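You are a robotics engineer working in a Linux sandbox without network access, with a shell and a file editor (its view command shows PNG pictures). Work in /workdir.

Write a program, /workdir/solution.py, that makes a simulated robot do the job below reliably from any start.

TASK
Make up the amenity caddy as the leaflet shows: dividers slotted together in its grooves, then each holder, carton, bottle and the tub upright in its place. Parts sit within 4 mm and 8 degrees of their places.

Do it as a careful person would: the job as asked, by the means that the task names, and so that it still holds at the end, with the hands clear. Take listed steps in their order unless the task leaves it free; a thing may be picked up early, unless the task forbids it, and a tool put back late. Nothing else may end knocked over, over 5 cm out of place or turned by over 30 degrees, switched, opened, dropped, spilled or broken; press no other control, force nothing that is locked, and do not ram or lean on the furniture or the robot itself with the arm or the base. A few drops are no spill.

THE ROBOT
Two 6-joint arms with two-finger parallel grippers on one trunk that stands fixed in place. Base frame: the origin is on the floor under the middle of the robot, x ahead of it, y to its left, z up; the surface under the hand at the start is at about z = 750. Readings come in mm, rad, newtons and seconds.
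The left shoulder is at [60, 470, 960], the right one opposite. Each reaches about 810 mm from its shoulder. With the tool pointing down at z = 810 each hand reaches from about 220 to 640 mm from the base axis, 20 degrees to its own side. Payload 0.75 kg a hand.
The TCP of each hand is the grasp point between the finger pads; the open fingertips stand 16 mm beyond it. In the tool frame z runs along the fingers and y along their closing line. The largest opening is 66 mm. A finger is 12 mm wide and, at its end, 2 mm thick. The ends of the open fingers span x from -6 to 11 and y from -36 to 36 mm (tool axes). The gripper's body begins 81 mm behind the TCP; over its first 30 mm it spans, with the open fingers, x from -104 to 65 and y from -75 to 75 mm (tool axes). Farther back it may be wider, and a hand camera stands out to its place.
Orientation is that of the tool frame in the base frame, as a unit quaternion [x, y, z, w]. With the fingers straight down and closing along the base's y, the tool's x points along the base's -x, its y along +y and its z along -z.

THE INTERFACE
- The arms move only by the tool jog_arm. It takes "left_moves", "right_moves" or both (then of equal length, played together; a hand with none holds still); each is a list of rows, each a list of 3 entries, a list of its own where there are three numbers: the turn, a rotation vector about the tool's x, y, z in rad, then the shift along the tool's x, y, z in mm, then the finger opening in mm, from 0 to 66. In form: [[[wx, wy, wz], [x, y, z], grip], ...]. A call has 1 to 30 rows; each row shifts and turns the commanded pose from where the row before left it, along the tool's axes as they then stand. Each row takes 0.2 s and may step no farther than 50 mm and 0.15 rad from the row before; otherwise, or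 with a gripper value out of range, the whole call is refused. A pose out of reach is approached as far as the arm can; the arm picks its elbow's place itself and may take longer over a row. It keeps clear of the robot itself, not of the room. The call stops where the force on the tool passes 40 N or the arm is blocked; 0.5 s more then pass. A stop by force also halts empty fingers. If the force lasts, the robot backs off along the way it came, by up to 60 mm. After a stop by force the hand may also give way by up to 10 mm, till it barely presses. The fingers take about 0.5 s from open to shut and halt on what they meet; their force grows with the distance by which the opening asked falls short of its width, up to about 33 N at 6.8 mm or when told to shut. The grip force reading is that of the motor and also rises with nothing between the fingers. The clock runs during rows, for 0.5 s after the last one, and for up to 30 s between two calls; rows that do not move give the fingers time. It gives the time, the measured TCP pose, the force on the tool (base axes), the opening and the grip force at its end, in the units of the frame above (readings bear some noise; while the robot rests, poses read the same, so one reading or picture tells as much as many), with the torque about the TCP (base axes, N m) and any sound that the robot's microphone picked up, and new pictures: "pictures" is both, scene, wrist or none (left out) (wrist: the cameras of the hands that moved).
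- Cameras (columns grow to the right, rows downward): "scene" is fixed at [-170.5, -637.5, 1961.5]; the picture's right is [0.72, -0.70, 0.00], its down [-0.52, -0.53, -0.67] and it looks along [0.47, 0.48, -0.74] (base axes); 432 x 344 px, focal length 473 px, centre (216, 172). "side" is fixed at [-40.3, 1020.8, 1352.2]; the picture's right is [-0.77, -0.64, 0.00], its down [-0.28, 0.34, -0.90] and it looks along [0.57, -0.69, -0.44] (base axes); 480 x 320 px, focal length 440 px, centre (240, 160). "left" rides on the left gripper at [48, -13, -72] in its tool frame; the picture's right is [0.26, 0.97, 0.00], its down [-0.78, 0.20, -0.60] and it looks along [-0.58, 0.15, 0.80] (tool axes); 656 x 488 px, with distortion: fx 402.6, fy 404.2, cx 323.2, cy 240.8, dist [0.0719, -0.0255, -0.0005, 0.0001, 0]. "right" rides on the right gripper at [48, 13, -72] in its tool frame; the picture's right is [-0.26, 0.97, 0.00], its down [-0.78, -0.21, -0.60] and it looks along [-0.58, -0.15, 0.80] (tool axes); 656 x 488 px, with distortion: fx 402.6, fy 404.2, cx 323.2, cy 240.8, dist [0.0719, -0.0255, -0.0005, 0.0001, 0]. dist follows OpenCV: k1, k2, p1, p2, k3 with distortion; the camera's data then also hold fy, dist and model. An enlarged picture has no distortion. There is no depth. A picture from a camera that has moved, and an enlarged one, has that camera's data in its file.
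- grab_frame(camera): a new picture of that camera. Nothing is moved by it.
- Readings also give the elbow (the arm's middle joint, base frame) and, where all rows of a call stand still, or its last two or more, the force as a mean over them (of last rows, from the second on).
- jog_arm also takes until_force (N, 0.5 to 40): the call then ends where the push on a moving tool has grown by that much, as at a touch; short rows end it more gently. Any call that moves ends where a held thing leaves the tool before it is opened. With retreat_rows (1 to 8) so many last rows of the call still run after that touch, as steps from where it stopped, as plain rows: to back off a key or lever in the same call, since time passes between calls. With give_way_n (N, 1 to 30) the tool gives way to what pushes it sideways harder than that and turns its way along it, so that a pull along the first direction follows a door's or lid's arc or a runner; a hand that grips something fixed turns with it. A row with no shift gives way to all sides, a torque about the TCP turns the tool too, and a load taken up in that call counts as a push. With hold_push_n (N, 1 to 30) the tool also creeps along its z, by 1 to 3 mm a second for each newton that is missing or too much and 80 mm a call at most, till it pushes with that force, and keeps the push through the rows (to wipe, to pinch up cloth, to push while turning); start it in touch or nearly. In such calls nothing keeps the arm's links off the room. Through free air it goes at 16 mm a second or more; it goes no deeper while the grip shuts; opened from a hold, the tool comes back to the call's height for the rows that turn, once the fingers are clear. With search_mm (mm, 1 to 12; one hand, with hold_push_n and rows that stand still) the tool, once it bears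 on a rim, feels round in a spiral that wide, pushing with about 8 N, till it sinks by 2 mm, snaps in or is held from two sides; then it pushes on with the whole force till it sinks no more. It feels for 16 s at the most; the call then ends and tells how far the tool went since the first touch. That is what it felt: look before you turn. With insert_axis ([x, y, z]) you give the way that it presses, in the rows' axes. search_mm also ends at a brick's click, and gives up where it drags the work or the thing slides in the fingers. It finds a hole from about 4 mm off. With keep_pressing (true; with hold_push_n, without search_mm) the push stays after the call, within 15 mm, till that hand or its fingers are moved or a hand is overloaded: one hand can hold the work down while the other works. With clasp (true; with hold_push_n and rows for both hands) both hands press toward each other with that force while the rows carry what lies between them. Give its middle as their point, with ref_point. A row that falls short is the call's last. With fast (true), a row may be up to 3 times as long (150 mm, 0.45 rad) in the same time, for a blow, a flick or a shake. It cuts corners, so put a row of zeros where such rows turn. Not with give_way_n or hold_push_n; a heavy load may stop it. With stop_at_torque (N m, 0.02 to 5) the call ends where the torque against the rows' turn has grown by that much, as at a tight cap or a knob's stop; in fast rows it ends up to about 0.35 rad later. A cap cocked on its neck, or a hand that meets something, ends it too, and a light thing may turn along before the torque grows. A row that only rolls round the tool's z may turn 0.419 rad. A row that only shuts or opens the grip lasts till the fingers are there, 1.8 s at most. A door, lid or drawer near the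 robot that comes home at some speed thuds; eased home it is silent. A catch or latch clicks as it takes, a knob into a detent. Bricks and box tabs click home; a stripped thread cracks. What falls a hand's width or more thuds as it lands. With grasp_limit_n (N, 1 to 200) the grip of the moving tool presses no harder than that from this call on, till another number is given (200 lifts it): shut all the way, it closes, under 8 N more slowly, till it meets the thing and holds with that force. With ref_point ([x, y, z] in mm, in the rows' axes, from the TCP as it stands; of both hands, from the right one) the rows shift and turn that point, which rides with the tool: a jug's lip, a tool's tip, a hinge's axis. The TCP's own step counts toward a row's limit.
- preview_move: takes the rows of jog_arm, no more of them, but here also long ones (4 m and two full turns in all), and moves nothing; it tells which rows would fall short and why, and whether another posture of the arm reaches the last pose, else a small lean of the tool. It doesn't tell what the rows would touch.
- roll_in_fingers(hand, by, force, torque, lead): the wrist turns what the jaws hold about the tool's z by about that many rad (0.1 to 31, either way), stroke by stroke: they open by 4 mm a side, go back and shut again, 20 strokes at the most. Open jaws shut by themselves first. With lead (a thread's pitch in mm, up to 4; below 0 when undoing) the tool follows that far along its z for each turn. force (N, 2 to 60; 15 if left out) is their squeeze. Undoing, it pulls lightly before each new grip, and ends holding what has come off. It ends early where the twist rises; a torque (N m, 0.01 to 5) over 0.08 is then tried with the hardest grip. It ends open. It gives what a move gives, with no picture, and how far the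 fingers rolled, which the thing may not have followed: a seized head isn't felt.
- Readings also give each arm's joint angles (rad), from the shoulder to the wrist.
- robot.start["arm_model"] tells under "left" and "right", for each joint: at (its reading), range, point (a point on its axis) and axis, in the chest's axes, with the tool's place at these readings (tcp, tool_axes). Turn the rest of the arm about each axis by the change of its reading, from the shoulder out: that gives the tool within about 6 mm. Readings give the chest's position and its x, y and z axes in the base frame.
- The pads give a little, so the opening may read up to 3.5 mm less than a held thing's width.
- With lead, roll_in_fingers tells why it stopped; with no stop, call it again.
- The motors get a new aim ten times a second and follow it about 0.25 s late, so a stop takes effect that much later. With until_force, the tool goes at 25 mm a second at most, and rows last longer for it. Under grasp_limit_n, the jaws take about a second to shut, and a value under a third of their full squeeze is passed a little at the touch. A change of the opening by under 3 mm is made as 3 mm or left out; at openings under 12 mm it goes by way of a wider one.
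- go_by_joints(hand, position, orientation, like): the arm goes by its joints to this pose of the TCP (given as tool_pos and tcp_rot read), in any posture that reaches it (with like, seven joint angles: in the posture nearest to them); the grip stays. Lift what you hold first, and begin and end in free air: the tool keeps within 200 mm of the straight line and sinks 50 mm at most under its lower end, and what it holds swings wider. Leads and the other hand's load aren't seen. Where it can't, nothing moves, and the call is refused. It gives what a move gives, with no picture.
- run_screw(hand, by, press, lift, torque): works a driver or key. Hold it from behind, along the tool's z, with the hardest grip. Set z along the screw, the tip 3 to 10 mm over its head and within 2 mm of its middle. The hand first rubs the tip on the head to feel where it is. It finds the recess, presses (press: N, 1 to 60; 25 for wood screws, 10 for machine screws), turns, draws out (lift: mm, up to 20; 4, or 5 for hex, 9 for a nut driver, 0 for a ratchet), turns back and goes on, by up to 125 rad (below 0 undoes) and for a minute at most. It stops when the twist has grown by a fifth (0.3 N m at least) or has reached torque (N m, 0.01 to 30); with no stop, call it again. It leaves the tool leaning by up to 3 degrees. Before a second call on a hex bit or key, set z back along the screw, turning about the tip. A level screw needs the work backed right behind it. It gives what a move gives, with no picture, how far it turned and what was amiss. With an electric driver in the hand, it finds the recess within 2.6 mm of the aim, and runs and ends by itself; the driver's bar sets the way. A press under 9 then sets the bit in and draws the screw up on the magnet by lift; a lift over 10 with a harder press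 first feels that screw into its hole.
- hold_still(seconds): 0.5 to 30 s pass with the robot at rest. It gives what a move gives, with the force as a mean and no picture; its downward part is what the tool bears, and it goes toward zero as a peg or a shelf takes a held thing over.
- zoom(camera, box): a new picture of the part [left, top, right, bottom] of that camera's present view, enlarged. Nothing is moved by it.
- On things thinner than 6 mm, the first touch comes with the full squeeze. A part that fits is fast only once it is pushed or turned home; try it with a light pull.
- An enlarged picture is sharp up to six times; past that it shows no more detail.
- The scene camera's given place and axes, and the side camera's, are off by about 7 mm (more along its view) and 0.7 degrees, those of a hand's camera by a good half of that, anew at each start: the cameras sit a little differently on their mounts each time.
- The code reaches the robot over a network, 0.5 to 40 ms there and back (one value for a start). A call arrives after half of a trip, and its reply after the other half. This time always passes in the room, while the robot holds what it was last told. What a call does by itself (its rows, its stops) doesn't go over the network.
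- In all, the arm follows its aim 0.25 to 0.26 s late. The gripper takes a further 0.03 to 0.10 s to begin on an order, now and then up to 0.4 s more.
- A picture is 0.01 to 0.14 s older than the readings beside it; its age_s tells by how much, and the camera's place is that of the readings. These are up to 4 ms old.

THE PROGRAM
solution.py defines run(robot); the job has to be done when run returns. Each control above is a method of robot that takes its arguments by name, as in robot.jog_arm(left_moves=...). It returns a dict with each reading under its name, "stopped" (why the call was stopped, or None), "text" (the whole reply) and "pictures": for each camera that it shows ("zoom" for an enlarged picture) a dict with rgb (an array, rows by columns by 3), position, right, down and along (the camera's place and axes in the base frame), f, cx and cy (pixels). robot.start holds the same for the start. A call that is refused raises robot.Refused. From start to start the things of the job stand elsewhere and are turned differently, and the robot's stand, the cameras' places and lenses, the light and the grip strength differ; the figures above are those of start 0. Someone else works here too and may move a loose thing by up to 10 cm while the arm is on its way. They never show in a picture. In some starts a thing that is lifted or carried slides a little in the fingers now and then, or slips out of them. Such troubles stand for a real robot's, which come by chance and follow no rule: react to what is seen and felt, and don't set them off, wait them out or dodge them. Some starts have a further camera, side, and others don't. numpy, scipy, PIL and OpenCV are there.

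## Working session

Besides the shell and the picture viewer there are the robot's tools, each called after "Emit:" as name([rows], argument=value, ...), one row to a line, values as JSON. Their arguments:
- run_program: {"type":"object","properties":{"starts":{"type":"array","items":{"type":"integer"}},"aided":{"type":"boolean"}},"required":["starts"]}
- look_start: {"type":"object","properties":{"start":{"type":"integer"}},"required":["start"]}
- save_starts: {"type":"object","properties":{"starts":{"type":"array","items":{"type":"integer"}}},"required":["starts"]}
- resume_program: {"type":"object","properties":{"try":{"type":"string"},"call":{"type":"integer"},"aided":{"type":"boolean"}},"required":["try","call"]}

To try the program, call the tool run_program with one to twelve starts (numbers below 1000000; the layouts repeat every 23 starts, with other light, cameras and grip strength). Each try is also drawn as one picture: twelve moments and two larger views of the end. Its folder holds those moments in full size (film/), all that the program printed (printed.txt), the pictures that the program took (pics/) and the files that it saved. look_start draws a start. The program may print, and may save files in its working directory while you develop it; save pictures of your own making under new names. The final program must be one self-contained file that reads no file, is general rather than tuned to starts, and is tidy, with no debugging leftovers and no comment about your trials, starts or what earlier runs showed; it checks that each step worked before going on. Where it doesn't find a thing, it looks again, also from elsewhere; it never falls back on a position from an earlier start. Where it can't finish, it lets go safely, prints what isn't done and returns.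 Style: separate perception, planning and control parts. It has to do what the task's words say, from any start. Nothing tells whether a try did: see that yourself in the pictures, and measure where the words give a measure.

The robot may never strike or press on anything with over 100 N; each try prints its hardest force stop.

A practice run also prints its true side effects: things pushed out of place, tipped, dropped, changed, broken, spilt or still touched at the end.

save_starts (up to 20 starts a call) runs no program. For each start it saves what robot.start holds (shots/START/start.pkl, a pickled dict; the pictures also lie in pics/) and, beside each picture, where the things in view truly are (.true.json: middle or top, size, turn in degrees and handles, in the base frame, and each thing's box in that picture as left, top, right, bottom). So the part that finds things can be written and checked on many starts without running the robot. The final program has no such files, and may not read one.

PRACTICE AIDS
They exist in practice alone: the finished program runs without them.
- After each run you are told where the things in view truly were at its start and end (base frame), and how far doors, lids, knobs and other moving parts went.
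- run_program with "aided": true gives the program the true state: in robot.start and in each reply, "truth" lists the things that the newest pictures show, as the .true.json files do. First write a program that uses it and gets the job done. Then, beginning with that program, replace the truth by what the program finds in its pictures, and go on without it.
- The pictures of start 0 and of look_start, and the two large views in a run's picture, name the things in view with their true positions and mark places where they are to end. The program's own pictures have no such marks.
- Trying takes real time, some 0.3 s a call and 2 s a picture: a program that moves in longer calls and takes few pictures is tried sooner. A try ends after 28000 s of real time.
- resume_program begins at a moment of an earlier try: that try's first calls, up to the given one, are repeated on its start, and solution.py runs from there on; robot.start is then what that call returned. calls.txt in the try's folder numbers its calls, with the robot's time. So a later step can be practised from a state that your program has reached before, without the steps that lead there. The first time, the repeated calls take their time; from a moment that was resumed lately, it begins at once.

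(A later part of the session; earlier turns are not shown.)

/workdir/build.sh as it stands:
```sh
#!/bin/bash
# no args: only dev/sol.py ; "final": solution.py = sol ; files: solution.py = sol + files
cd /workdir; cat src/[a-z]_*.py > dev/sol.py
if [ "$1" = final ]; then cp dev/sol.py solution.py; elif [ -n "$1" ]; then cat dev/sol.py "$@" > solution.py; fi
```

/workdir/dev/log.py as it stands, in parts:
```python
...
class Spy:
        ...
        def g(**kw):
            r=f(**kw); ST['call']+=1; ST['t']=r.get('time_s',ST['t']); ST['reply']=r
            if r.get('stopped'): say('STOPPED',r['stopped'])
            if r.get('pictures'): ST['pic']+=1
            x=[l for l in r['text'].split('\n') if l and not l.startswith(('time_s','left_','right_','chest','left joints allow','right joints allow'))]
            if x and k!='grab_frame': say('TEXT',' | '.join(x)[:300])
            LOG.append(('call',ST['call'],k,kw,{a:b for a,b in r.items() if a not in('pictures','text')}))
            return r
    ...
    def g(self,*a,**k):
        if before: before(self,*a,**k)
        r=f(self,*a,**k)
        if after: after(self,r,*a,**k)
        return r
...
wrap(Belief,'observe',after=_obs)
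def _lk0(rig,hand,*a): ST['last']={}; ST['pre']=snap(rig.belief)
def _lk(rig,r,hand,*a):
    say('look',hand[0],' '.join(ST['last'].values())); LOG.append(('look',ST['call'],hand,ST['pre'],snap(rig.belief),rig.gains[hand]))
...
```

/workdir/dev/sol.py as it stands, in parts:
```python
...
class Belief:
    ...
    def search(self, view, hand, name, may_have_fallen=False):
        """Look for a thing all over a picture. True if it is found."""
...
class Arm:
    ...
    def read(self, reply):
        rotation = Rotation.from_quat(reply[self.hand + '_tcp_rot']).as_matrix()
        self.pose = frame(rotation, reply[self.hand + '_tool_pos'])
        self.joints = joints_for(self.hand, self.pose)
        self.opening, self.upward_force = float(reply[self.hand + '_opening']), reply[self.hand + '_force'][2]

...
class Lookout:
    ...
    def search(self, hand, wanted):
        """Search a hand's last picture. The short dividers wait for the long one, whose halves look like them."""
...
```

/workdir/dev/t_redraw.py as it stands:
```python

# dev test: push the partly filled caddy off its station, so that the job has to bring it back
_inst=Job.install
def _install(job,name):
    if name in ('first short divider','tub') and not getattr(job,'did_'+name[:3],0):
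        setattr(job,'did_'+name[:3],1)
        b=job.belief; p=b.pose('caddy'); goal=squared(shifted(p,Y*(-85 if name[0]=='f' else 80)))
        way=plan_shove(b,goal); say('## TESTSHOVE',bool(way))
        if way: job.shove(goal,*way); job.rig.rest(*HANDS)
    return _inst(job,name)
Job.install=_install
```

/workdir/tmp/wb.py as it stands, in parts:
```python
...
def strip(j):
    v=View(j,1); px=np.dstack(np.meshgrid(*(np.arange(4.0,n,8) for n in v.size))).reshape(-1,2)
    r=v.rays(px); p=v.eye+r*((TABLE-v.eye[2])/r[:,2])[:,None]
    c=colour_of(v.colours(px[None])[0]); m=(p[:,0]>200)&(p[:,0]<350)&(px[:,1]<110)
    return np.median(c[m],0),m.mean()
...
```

Emit:
run_program(starts=[202,203])

```text
start 202: the program ran to its end; ended at 109 s after 60 calls; force stops 0; side effects: am long is still touched; picture: runs/038_start202/film.png
truly, at the start (base frame, mm): amenity caddy middle [531.0, -69.0, 772.0], turned -85.0 degrees; long divider middle [462.0, 240.0, 772.0], turned -90.0 degrees; short divider middle [402.0, 308.0, 772.0], turned -90.0 degrees; short divider middle [402.0, 172.0, 772.0], turned -90.0 degrees; bottle holder middle [542.0, 300.0, 779.0], turned -90.0 degrees; bottle holder middle [542.0, 180.0, 779.0], turned -90.0 degrees; orange shampoo bottle middle [550.0, -374.0, 802.0], turned -90.0 degrees; white conditioner bottle middle [489.0, -335.0, 802.0], turned -127.0 degrees; green shower gel bottle middle [550.0, -432.0, 802.0], turned -90.0 degrees; pink lotion bottle middle [550.0, -316.0, 802.0], turned -90.0 degrees; blue dental kit carton middle [412.0, -400.0, 789.0], turned -90.0 degrees; yellow shower cap carton middle [412.0, -290.0, 789.0], turned -90.0 degrees; purple soap carton middle [494.0, -262.0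, 786.0], turned 111.0 degrees; teal cotton pad tub middle [480.0, -400.0, 792.0], turned -90.0 degrees; fittings tray middle [480.0, 240.0, 759.0], turned -90.0 degrees; toiletries tray middle [480.0, -345.0, 755.0], turned -90.0 degrees
truly, at the end (base frame, mm): amenity caddy middle [284.0, 0.0, 772.0], turned -92.0 degrees; long divider middle [283.0, -4.0, 847.0], turned -91.0 degrees; short divider middle [400.0, 308.0, 772.0], turned -90.0 degrees; short divider middle [400.0, 172.0, 772.0], turned -90.0 degrees; bottle holder middle [540.0, 300.0, 779.0], turned -90.0 degrees; bottle holder middle [540.0, 180.0, 779.0], turned -90.0 degrees; orange shampoo bottle middle [550.0, -374.0, 802.0], turned -90.0 degrees; white conditioner bottle middle [489.0, -335.0, 802.0], turned -127.0 degrees; green shower gel bottle middle [550.0, -432.0, 802.0], turned -90.0 degrees; pink lotion bottle middle [550.0, -316.0, 802.0], turned -90.0 degrees; blue dental kit carton middle [412.0, -400.0, 789.0], turned -90.0 degrees; yellow shower cap carton middle [412.0, -290.0, 789.0], turned -90.0 degrees; purple soap carton middle [494.0, -262.0, 786.0], turned 111.0 degrees; teal cotton pad tub middle [480.0, -400.0, 792.0], turned -90.0 degrees; fittings tray middle [478.0, 240.0, 759.0], turned -90.0 degrees; toiletries tray middle [480.0, -345.0, 755.0], turned -90.0 degrees
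Traceback (most recent call last):
  File "solution.py", line 2320, in run
    try: _run(Spy(robot))
         ~~~~^^^^^^^^^^^^
  File "solution.py", line 2250, in run
    job.fill()
    ~~~~~~~~^^
  File "solution.py", line 2279, in g
    r=f(self,*a,**k)
  File "solution.py", line 2087, in fill
    self.install(name)
    ~~~~~~~~~~~~^^^^^^
  File "solution.py", line 2333, in _install
    return _inst(job,name)
  File "solution.py", line 2279, in g
    r=f(self,*a,**k)
  File "solution.py", line 2076, in install
    if Insertion(self.rig, self.lookout, name, grasp).run():
       ~~~~~~~~~~~~~~~~~~~~~~~~~~~~~~~~~~~~~~~~~~~~~~~~~~^^
  File "solution.py", line 2231, in run
    if not self.approach():
           ~~~~~~~~~~~~~^^
  File "solution.py", line 2279, in g
    r=f(self,*a,**k)
  File "solution.py", line 2158, in approach
    seen = self.watch()
  File "solution.py", line 2279, in g
    r=f(self,*a,**k)
  File "solution.py", line 2143, in watch
    near = self.rig.look(self.hand, wanted, steady=[name for name in far if far[name] and name != self.name])
  File "solution.py", line 2278, in g
    if before: before(self,*a,**k)
               ~~~~~~^^^^^^^^^^^^^
TypeError: _lk0() got an unexpected keyword argument 'steady'

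calls 60 pics 16 sim 109s real 243s cpu 18s

start 203: the program ran to its end; ended at 118 s after 66 calls; force stops 0; side effects: am long is still touched; picture: runs/038_start203/film.png
truly, at the start (base frame, mm): amenity caddy middle [558.0, 147.0, 772.0], turned -97.0 degrees; long divider middle [512.0, 440.0, 772.0], turned -90.0 degrees; short divider middle [452.0, 508.0, 772.0], turned -90.0 degrees; short divider middle [452.0, 372.0, 772.0], turned -90.0 degrees; bottle holder middle [579.0, 487.0, 779.0], turned 132.0 degrees; bottle holder middle [564.0, 347.0, 779.0], turned -93.0 degrees; orange shampoo bottle middle [600.0, -174.0, 802.0], turned -90.0 degrees; white conditioner bottle middle [600.0, -58.0, 802.0], turned -90.0 degrees; green shower gel bottle middle [600.0, -232.0, 802.0], turned -90.0 degrees; pink lotion bottle middle [539.0, -138.0, 802.0], turned 8.0 degrees; blue dental kit carton middle [462.0, -200.0, 789.0], turned -90.0 degrees; yellow shower cap carton middle [462.0, -90.0, 789.0], turned -90.0 degrees; purple soap carton middle [527.0, -55.0, 786.0], turned 50.0 degrees; teal cotton pad tub middle [530.0, -200.0, 792.0], turned -90.0 degrees; fittings tray middle [530.0, 440.0, 759.0], turned -90.0 degrees; toiletries tray middle [530.0, -145.0, 755.0], turned -90.0 degrees
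truly, at the end (base frame, mm): amenity caddy middle [309.0, 1.0, 772.0], turned -89.0 degrees; long divider middle [306.0, 10.0, 844.0], turned -88.0 degrees; short divider middle [451.0, 508.0, 772.0], turned -90.0 degrees; short divider middle [451.0, 372.0, 772.0], turned -90.0 degrees; bottle holder middle [578.0, 487.0, 779.0], turned 132.0 degrees; bottle holder middle [563.0, 347.0, 779.0], turned -93.0 degrees; orange shampoo bottle middle [600.0, -174.0, 802.0], turned -90.0 degrees; white conditioner bottle middle [600.0, -58.0, 802.0], turned -90.0 degrees; green shower gel bottle middle [600.0, -232.0, 802.0], turned -90.0 degrees; pink lotion bottle middle [539.0, -138.0, 802.0], turned 8.0 degrees; blue dental kit carton middle [462.0, -200.0, 789.0], turned -90.0 degrees; yellow shower cap carton middle [462.0, -90.0, 789.0], turned -90.0 degrees; purple soap carton middle [527.0, -55.0, 786.0], turned 50.0 degrees; teal cotton pad tub middle [530.0, -200.0, 792.0], turned -90.0 degrees; toiletries tray middle [530.0, -145.0, 755.0], turned -90.0 degrees
Traceback (most recent call last):
  File "solution.py", line 2320, in run
    try: _run(Spy(robot))
         ~~~~^^^^^^^^^^^^
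  File "solution.py", line 2250, in run
    job.fill()
    ~~~~~~~~^^
  File "solution.py", line 2279, in g
    r=f(self,*a,**k)
  File "solution.py", line 2087, in fill
    self.install(name)
    ~~~~~~~~~~~~^^^^^^
  File "solution.py", line 2333, in _install
    return _inst(job,name)
  File "solution.py", line 2279, in g
    r=f(self,*a,**k)
  File "solution.py", line 2076, in install
    if Insertion(self.rig, self.lookout, name, grasp).run():
       ~~~~~~~~~~~~~~~~~~~~~~~~~~~~~~~~~~~~~~~~~~~~~~~~~~^^
  File "solution.py", line 2231, in run
    if not self.approach():
           ~~~~~~~~~~~~~^^
  File "solution.py", line 2279, in g
    r=f(self,*a,**k)
  File "solution.py", line 2158, in approach
    seen = self.watch()
  File "solution.py", line 2279, in g
    r=f(self,*a,**k)
  File "solution.py", line 2143, in watch
    near = self.rig.look(self.hand, wanted, steady=[name for name in far if far[name] and name != self.name])
  File "solution.py", line 2278, in g
    if before: before(self,*a,**k)
               ~~~~~~^^^^^^^^^^^^^
TypeError: _lk0() got an unexpected keyword argument 'steady'

calls 66 pics 17 sim 118s real 257s cpu 18s
```

```bash
cd /workdir && sed -i 's/def _lk0(rig,hand,\*a):/def _lk0(rig,hand,*a,**k):/; s/def _lk(rig,r,hand,\*a):/def _lk(rig,r,hand,*a,**k):/' dev/log.py && ./build.sh dev/log.py dev/t_redraw.py; grep -n "lambda\|^def _" dev/log.py | cut -c1-140; grep -E "##|search caddy" runs/038_start202/log.txt | tail -18 | cut -c1-120
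```

```text
31:def _sight(b,r,view,hand,key,*a,**k): ST['sight']=r
33:def _obs(b,r,view,hand,key,least=0,widening=1):
39:def _lk0(rig,hand,*a,**k): ST['last']={}; ST['pre']=snap(rig.belief)
40:def _lk(rig,r,hand,*a,**k):
43:def _se(b,r,view,hand,name,**k):
46:def _mv(rig,r,routes,pace=0,free=True):
51:wrap(Rig,'stir',after=lambda rig,r,h,t,rad: say(' stir',h[0],f'{rad:.1f}','miss',rig.miss(h,t),'F',np.array(ST['reply'][h+'_force'])))
52:wrap(Rig,'grip',after=lambda rig,r,h,o,*a: say(' grip',h[0],o,'->',r,ST['reply'][h+'_grasp_force']))
57:wrap(Insertion,'watch',after=lambda j,r,*a,**k: say('  rel',short(j.name),'+'.join(map(short,sorted(r))),rel(j.belief,j.name),f"h {j.heig
60:        wrap(_c,_n,(lambda n: lambda j,*a,**k: say('##',n,*[x for x in a if isinstance(x,(str,int,list)) or isinstance(x,np.ndarray) and 
61:             (lambda n: lambda j,r,*a,**k: r is False and say('#FAILED',n))(_n))
[7 16s] ## inspect [ 500. -250.] 500 ['tub', 'dental kit', 'shower cap', 'soap', 'shampoo', 'conditioner', 'shower gel',
[10 26s] ## inspect [ 491.5 -327.5] 450 ['tub', 'dental kit', 'shower cap', 'soap', 'shampoo', 'conditioner', 'shower ge
[12 33s] ## inspect [ 523.3 -410.1] 450 ['tub', 'dental kit', 'shower cap', 'soap', 'shampoo', 'conditioner', 'shower ge
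[14 37s] ## inspect [530.2 -63.7] 410 ['caddy'] ['right']
[16 40s] ## fill
[16 40s] ## install long divider
[16 40s] ## draw_caddy_near
[16 40s] ## slide_caddy
[16 40s] ## haul
[16 40s] ## take_hold caddy
[29 62s] ## inspect [294.4 -68.7] 330 ['right']
[31 65s] ## haul
[32 68s] ## take_hold caddy
[45 86s] ## inspect [286.7   0.2] 330 ['left']
[47 89s] ## fetch long divider
[47 89s] ## take_hold long divider
[57 102s] ## approach
[57 102s] ## plan
```

Emit:
run_program(starts=[202,203])

```text
start 202: the program ran to its end; ended at 845 s after 592 calls; force stops 0; side effects: none; picture: runs/039_start202/film.png
truly, at the start (base frame, mm): amenity caddy middle [531.0, -69.0, 772.0], turned -85.0 degrees; long divider middle [462.0, 240.0, 772.0], turned -90.0 degrees; short divider middle [402.0, 308.0, 772.0], turned -90.0 degrees; short divider middle [402.0, 172.0, 772.0], turned -90.0 degrees; bottle holder middle [542.0, 300.0, 779.0], turned -90.0 degrees; bottle holder middle [542.0, 180.0, 779.0], turned -90.0 degrees; orange shampoo bottle middle [550.0, -374.0, 802.0], turned -90.0 degrees; white conditioner bottle middle [489.0, -335.0, 802.0], turned -127.0 degrees; green shower gel bottle middle [550.0, -432.0, 802.0], turned -90.0 degrees; pink lotion bottle middle [550.0, -316.0, 802.0], turned -90.0 degrees; blue dental kit carton middle [412.0, -400.0, 789.0], turned -90.0 degrees; yellow shower cap carton middle [412.0, -290.0, 789.0], turned -90.0 degrees; purple soap carton middle [494.0, -262.0, 786.0], turned 111.0 degrees; teal cotton pad tub middle [480.0, -400.0, 792.0], turned -90.0 degrees; fittings tray middle [480.0, 240.0, 759.0], turned -90.0 degrees; toiletries tray middle [480.0, -345.0, 755.0], turned -90.0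 degrees
truly, at the end (base frame, mm): amenity caddy middle [520.0, -61.0, 772.0], turned -89.0 degrees; long divider middle [510.0, -62.0, 777.0], turned -89.0 degrees; short divider middle [520.0, -32.0, 777.0], turned 1.0 degrees; short divider middle [521.0, -120.0, 777.0], turned 1.0 degrees; bottle holder middle [542.0, -77.0, 784.0], turned -89.0 degrees; bottle holder middle [539.0, 12.0, 784.0], turned -89.0 degrees; orange shampoo bottle middle [540.0, 32.0, 813.0], turned -13.0 degrees; white conditioner bottle middle [541.0, -7.0, 813.0], turned -54.0 degrees; green shower gel bottle middle [542.0, -58.0, 813.0], turned -26.0 degrees; pink lotion bottle middle [542.0, -96.0, 813.0], turned -46.0 degrees; blue dental kit carton middle [490.0, 12.0, 794.0], turned -89.0 degrees; yellow shower cap carton middle [492.0, -76.0, 794.0], turned -89.0 degrees; purple soap carton middle [491.0, -151.0, 791.0], turned 90.0 degrees; teal cotton pad tub middle [543.0, -149.0, 797.0], turned -60.0 degrees; toiletries tray middle [480.0, -345.0, 755.0], turned -90.0 degrees; fittings tray middle [480.0, 240.0, 759.0], turned -90.0 degrees
calls 592 pics 208 sim 845s real 2127s cpu 72s

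start 203: the program ran to its end; ended at 862 s after 605 calls; force stops 0; side effects: none; picture: runs/039_start203/film.png
truly, at the start (base frame, mm): amenity caddy middle [558.0, 147.0, 772.0], turned -97.0 degrees; long divider middle [512.0, 440.0, 772.0], turned -90.0 degrees; short divider middle [452.0, 508.0, 772.0], turned -90.0 degrees; short divider middle [452.0, 372.0, 772.0], turned -90.0 degrees; bottle holder middle [579.0, 487.0, 779.0], turned 132.0 degrees; bottle holder middle [564.0, 347.0, 779.0], turned -93.0 degrees; orange shampoo bottle middle [600.0, -174.0, 802.0], turned -90.0 degrees; white conditioner bottle middle [600.0, -58.0, 802.0], turned -90.0 degrees; green shower gel bottle middle [600.0, -232.0, 802.0], turned -90.0 degrees; pink lotion bottle middle [539.0, -138.0, 802.0], turned 8.0 degrees; blue dental kit carton middle [462.0, -200.0, 789.0], turned -90.0 degrees; yellow shower cap carton middle [462.0, -90.0, 789.0], turned -90.0 degrees; purple soap carton middle [527.0, -55.0, 786.0], turned 50.0 degrees; teal cotton pad tub middle [530.0, -200.0, 792.0], turned -90.0 degrees; fittings tray middle [530.0, 440.0, 759.0], turned -90.0 degrees; toiletries tray middle [530.0, -145.0, 755.0], turned -90.0 degrees
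truly, at the end (base frame, mm): amenity caddy middle [549.0, 144.0, 772.0], turned -91.0 degrees; long divider middle [539.0, 144.0, 777.0], turned -91.0 degrees; short divider middle [549.0, 86.0, 777.0], turned -1.0 degrees; short divider middle [550.0, 174.0, 777.0], turned -1.0 degrees; bottle holder middle [569.0, 129.0, 784.0], turned 88.0 degrees; bottle holder middle [571.0, 218.0, 784.0], turned 90.0 degrees; orange shampoo bottle middle [571.0, 239.0, 813.0], turned 6.0 degrees; white conditioner bottle middle [571.0, 199.0, 813.0], turned -1.0 degrees; green shower gel bottle middle [569.0, 149.0, 813.0], turned -61.0 degrees; pink lotion bottle middle [567.0, 109.0, 813.0], turned 35.0 degrees; blue dental kit carton middle [522.0, 217.0, 794.0], turned -90.0 degrees; yellow shower cap carton middle [520.0, 130.0, 794.0], turned -91.0 degrees; purple soap carton middle [519.0, 55.0, 791.0], turned 89.0 degrees; teal cotton pad tub middle [570.0, 56.0, 797.0], turned -59.0 degrees; fittings tray middle [529.0, 440.0, 759.0], turned -90.0 degrees; folded teal t-shirt middle [555.0, -448.0, 781.0], turned -89.0 degrees
calls 605 pics 210 sim 862s real 2192s cpu 73s
```

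```bash
cd /workdir; python3 dev/sum.py 039; for s in 202 203; do grep -E "## (TESTSHOVE|shove|haul|slide_caddy|install|lose)|FAILED|search caddy" runs/039_start$s/log.txt | cut -c1-70 | tr '\n' ';'; echo; done; python3 tmp/st5.py 39 | head -8
```

```text
202 surv@0i7 lodi@16 draw@16h4i3<los fishdi@104 draw@104 seshdi@153 draw@153e4 fiho@208 draw@208e2 seho@249 draw@249 tub@292 draw@292 soap@333 draw@333 shca@362 draw@362 deki@393 draw@393 shamp@425 draw@425 condi@458 draw@458 shge@490 draw@490 lotio@521 draw@521i4 push@565 845s
203 surv@0i7 lodi@16 draw@16h3i2e2 fishdi@106 draw@106s2 seshdi@163 draw@163e3 fiho@218 draw@218 seho@254 draw@254 tub@299 draw@299 soap@350 draw@350 shca@382 draw@382 deki@411 draw@411 shamp@441 draw@441 condi@474 draw@474 shge@502 draw@502 lotio@536 draw@536i4 push@579 862s
[7 16s] search caddy True [538.  -60.1 750.2] -83 t0 [    0.  -1106.2 ;[16 39s] ## install long divider;[16 39s] ## slide_caddy;[16 39s] ## haul;[18 44s] #FAILED take_hold;[21 49s] ## lose caddy;[21 49s] search caddy True [453.5 -71.9 750.1] -84 t0 [   0.  -230.9  ;[21 49s] ## haul;[38 76s] ## haul;[92 142s] ## TESTSHOVE True;[92 142s] ## shove left;[104 163s] ## install first short divider;[104 163s] ## slide_caddy;[104 163s] ## shove right;[153 223s] ## install second short divider;[208 292s] ## install first holder;[249 344s] ## install second holder;[281 382s] ## TESTSHOVE True;[281 382s] ## shove right;[292 405s] ## install tub;[292 405s] ## slide_caddy;[292 405s] ## shove left;[333 460s] ## install soap;[362 499s] ## install shower cap;[393 540s] ## install dental kit;[425 584s] ## install shampoo;[458 632s] ## install conditioner;[490 677s] ## install shower gel;[521 719s] ## install lotion;[565 791s] ## slide_caddy;[565 791s] ## shove left;[575 810s] ## shove right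;[585 830s] ## shove right;
[7 17s] search caddy True [560.4 149.8 750.5] -96 t0 [    0. -1037.   ;[16 37s] ## install long divider;[16 37s] ## slide_caddy;[16 37s] ## haul;[31 65s] ## haul;[94 146s] ## TESTSHOVE True;[94 146s] ## shove left;[106 169s] ## install first short divider;[106 169s] ## slide_caddy;[106 169s] ## shove right;[163 239s] ## install second short divider;[218 310s] ## install first holder;[254 364s] ## install second holder;[288 406s] ## TESTSHOVE True;[288 406s] ## shove right;[299 428s] ## install tub;[299 428s] ## slide_caddy;[299 428s] ## shove left;[311 445s] ## shove left;[350 500s] ## install soap;[382 541s] ## install shower cap;[411 577s] ## install dental kit;[441 614s] ## install shampoo;[474 658s] ## install conditioner;[502 696s] ## install shower gel;[536 740s] ## install lotion;[579 811s] ## slide_caddy;[579 811s] ## shove right;[588 827s] ## shove left;[598 847s] ## shove left;
151
('lodi', 'caddy', 'plan') 2 2 [('202', 66, 5), ('203', 63, 5)]
('lodi', 'lodi', 'plan') 1 1 [('202', 66, 5)]
('deki', 'deki', 'plan') 1 1 [('202', 406, 5)]
('seshdi', 'seshdi', 'plan') 1 1 [('203', 180, 7)]
('fiho', 'fiho', 'plan') 1 1 [('203', 234, 5)]
('seho', 'seho', 'plan') 1 1 [('203', 269, 8)]
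('shamp', 'shamp', 'plan') 1 1 [('203', 454, 6)]
```

```bash
cd /workdir && cat > tmp/st7.py <<'EOF'
import re,glob,collections,numpy as np,sys
RUNS=tuple(map(int,sys.argv[1:])) or (27,28,29,30,36)
def short(n): return ''.join(w[:2] for w in n.split()) if ' ' in n else n[:5]
S=collections.defaultdict(lambda:collections.defaultdict(list))
for f in sorted(glob.glob('runs/0[2345][0-9]_start*/log.txt')):
    run=f.split('/')[1]
    if int(run[:3]) not in RUNS: continue
    ctx=part=None; cur=None
    for l in open(f):
        m=re.match(r'\[(\d+) \d+s\] (.*)',l)
        if not m: continue
        t=m[2]
        if t.startswith('## '):
            ctx=t.split()[1]
            if ctx=='install': part=short(t[11:].strip()); cur=collections.Counter(); S[part]['c'].append((run,cur))
            if ctx in('missing_from_caddy','push_caddy_back') and 'long divider' in t or ctx=='push_caddy_back': cur=None
            if cur is not None: cur['#'+ctx]+=1
        if cur is None: continue
        if t.startswith(' stir'): cur['stir_'+ctx]+=1
        if t.startswith('#FAILED'): cur['F'+t.split()[1]]+=1
        if t.startswith('  rel'):
            x=np.array(re.search(r'\[([^\]]*)\]',t)[1].split(),float)
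            if ctx=='sink': cur['off']=max(cur['off'],np.hypot(*x[:2]))
            if part not in t.split()[2].split('+'): cur['unseen_'+ctx]+=1
for p,d in S.items():
    C=[c for _,c in d['c']]; g=lambda k:np.array([c[k] for c in C])
    print(f"{p:7s} n{len(C)} enter {np.bincount(g('stir_enter'))} sinkstir {np.bincount(g('stir_sink'))} plan {np.bincount(g('#plan'))} off>3 {(g('off')>3).sum()} >5 {(g('off')>5).sum()} unseen p{g('unseen_plan').sum()} e{g('unseen_enter').sum()} s{g('unseen_sink').sum()} r{g('unseen_release').sum()}",{k:int(g(k).sum()) for k in ('Ftake_hold','Fapproach','Fenter','Flower','Frelease','#put_down') if g(k).sum()})
EOF
python3 tmp/st7.py
```

```text
lodi    n59 enter [ 1 40 11  3  1  1  1  0  0  0  0  0  0  0  0  0  0  0  0  0  0  0  0  0
  0  0  0  0  0  0  0  0  0  0  0  0  0  0  1] sinkstir [45 12  2] plan [ 1 56  1  0  0  0  0  0  0  0  0  1] off>3 1 >5 0 unseen p0 e0 s0 r0 {'Ftake_hold': 9, 'Fenter': 4, 'Flower': 4, '#put_down': 2}
fishdi  n58 enter [ 1 41 10  2  3  1] sinkstir [53  4  0  0  0  1] plan [ 1 56  1] off>3 1 >5 1 unseen p0 e0 s0 r0 {'Ftake_hold': 1, 'Flower': 1}
seshdi  n57 enter [ 0 43  7  1  4  0  0  0  0  1  1] sinkstir [20 14  9  9  2  1  1  0  0  0  0  0  0  0  0  0  0  1] plan [ 0 54  1  1  1] off>3 38 >5 37 unseen p0 e0 s0 r0 {'Flower': 6, '#put_down': 1}
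fiho    n57 enter [ 1 55  1] sinkstir [57] plan [ 1 54  2] off>3 0 >5 0 unseen p0 e0 s0 r0 {'Ftake_hold': 1}
seho    n56 enter [ 0 55  1] sinkstir [56] plan [ 0 56] off>3 1 >5 0 unseen p0 e0 s0 r0 {'Ftake_hold': 2}
tub     n56 enter [ 0 56] sinkstir [53  2  1] plan [ 0 56] off>3 8 >5 1 unseen p0 e0 s0 r0 {'Ftake_hold': 3}
soap    n56 enter [ 0 55  1] sinkstir [56] plan [ 0 55  0  0  1] off>3 5 >5 0 unseen p0 e0 s0 r0 {'Ftake_hold': 1, 'Fapproach': 2, '#put_down': 2}
shca    n56 enter [ 0 56] sinkstir [55  1] plan [ 0 56] off>3 8 >5 0 unseen p0 e0 s0 r0 {'Ftake_hold': 8}
deki    n56 enter [ 0 50  5  0  1] sinkstir [56] plan [ 0 55  1] off>3 1 >5 0 unseen p0 e0 s0 r0 {'Fenter': 1}
shamp   n56 enter [ 0 52  3  0  1] sinkstir [55  0  0  1] plan [ 0 56] off>3 6 >5 2 unseen p0 e0 s0 r0 {}
condi   n56 enter [ 0 52  4] sinkstir [53  1  1  1] plan [ 0 53  3] off>3 2 >5 1 unseen p0 e0 s0 r0 {'Ftake_hold': 7}
shge    n56 enter [ 0 56] sinkstir [56] plan [ 0 56] off>3 6 >5 0 unseen p0 e0 s0 r0 {}
lotio   n56 enter [ 0 54  1  0  1] sinkstir [55  0  0  0  0  1] plan [ 0 54  2] off>3 5 >5 2 unseen p0 e0 s0 r0 {'Fenter': 1, 'Flower': 1}
```

View /workdir/runs/039_start203/film.png

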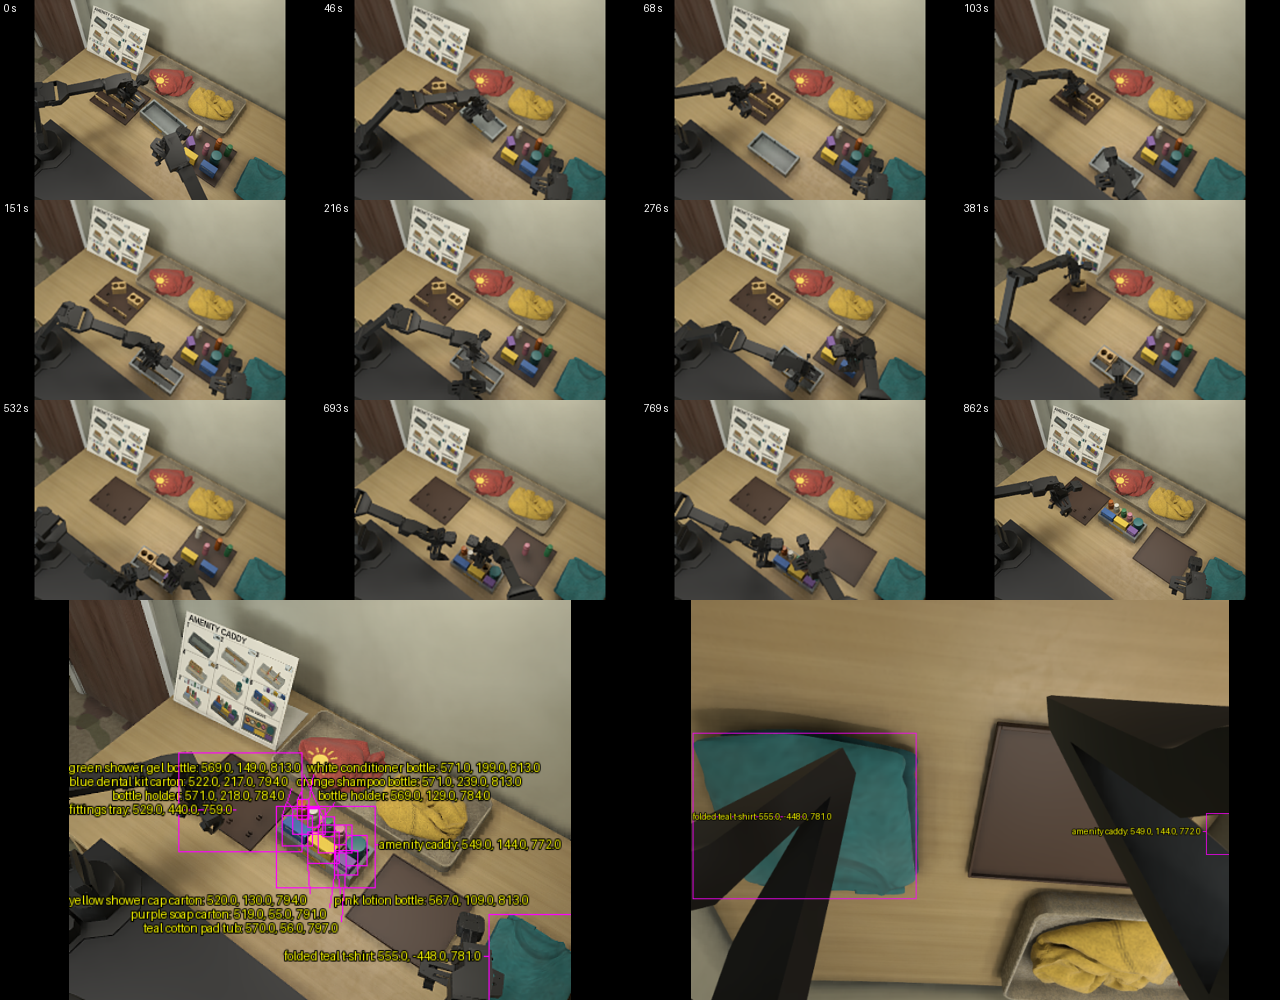

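```bash
cd /workdir && cat > tmp/st8.py <<'EOF'
import re,glob,sys
RUNS=tuple(map(int,sys.argv[1:])) or (27,28,29,30,36)
for f in sorted(glob.glob('runs/0[2345][0-9]_start*/log.txt')):
    run=f.split('/')[1]
    if int(run[:3]) not in RUNS or run=='036_start202': continue
    T=open(f).read().split('\n')
    for i,l in enumerate(T):
        if '#FAILED take_hold' in l:
            j=max(k for k in range(i) if '## take_hold' in T[k])
            last=re.sub(r' [a-z]+\?(?= |$)','',T[i-1])
            print(run[4:].replace('start',''),T[j].split('take_hold')[1][:12],i-j,re.sub(r' \d+s\]',']',last)[:130])
EOF
python3 tmp/st8.py
```

```text
158  second hold 3 [245] look l seho!7/150
160  shower cap 3 [319] look r shca+96/80~7 caddy+74/96 fiho+92/23 condi!28/16
162  caddy 3 [33] look r right+93/65 caddy!0/100 totr+97/110~5 shca+96/50 soap+97/46
162  shower cap 3 [344] look r shca+100/56~8 caddy+72/77 fiho+96/28 condi!35/23
137  tub 4 [225] look r tub!7/94 totr+85/48~16 soap!33/31 shamp+89/70~3 shge+92/77
155  second hold 5 [223] look l seho!2/192
155  conditioner 5 [443] look r condi?40/64
155  conditioner 5 [451] look r condi!37/68
155  conditioner 5 [458] look r condi?40/68
155  conditioner 5 [465] look r condi!40/67
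160  shower cap 3 [310] look r shca+92/65~6 caddy+63/107 fiho+90/31 seho?86/10 condi!35/19
175  tub 4 [253] look r tub+79/102~6 totr!20/47 soap+99/45 shamp+90/65 shge+91/40 lotio+71/44
178  caddy 3 [17] look l left+79/67 caddy!2/235
180  long divide 12 [63]  grip l 21.40320372600047 -> 21.1 0.0
180  long divide 8 [74]  grip l 22.103715908475465 -> 22.1 0.1
180  long divide 11 [87]  grip l 22.05241387686283 -> 22.1 0.0
180  long divide 9 [100]  grip l 22.007155403944353 -> 22.1 0.0
180  long divide 9 [111]  grip l 22.0420995940932 -> 22.1 0.0
180  long divide 8 [121]  grip l 22.028066160298863 -> 22.1 0.1
180  long divide 9 [134]  grip l 22.025435470641582 -> 22.1 0.0
183  shower cap 3 [284] look r shca+91/59~8 caddy+63/160 fitr+80/143~6 fiho+81/84 seho+89/50 tub+78/33 condi!37/20
186  caddy 9 [23]  mv l [467.6  23.7 789. ] miss [ 0.4 -1.8  7.2] [-0.6 -0.4  0.2] F [ 0.8 -2.3  2.9] C
191  shower cap 3 [330] look r shca+100/56~3 caddy+74/125 fiho+93/60 seho+92/25 condi!33/26
192  first holde 5 [199] look l fiho!6/157
193  shower cap 3 [305] look r shca+98/54~6 caddy+61/98 fiho+98/16 seho+95/18 condi!31/25
195  shower cap 3 [313] look r shca+95/59~5 condi!33/30 lotio+88/47~2
198  tub 4 [250] look r tub+73/92 totr!10/37 soap+90/53~12 shamp+84/71~4 shge+85/47 lotio+72/55
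198  conditioner 4 [445] look l condiW71/69~19
198  conditioner 5 [459] look l condi+79/74~3
198  conditioner 5 [473] look l condi+85/65~4
199  caddy 9 [35]  mv l [518.2 112.8 789.1] miss [-0.  -1.8  7.2] [-0.4 -0.2 -0.2] F [ 3.1 -0.8  2.6] C
199  long divide 3 [73] look l lodi+91/157~10 fitr!35/60 fishdi+87/27 seho+93/126
1030  soap 5 [269] look r soap!1/117 lotio+99/29
203  caddy 5 [21] look l caddy!9/250
203  first short 3 [108] look l fishdi+85/46~5 caddy+93/88~3 seho!35/24
205  shower cap 3 [306] look r shca+100/68 caddy+81/107 fiho+94/39 seho?96/12 condi!35/19
208  caddy 3 [17] look l left?66/61 caddy!16/313 totr+72/81 tub?66/13 deki+81/29~5 shca+97/65~2 soap+96/61 shamp?92/11 condi+89/46~2 lotio+93/1
```

```bash
cd /workdir && ./build.sh dev/log.py && rm -rf tmp/src_040 && cp -r src tmp/src_040
```

```text
(no output)
```

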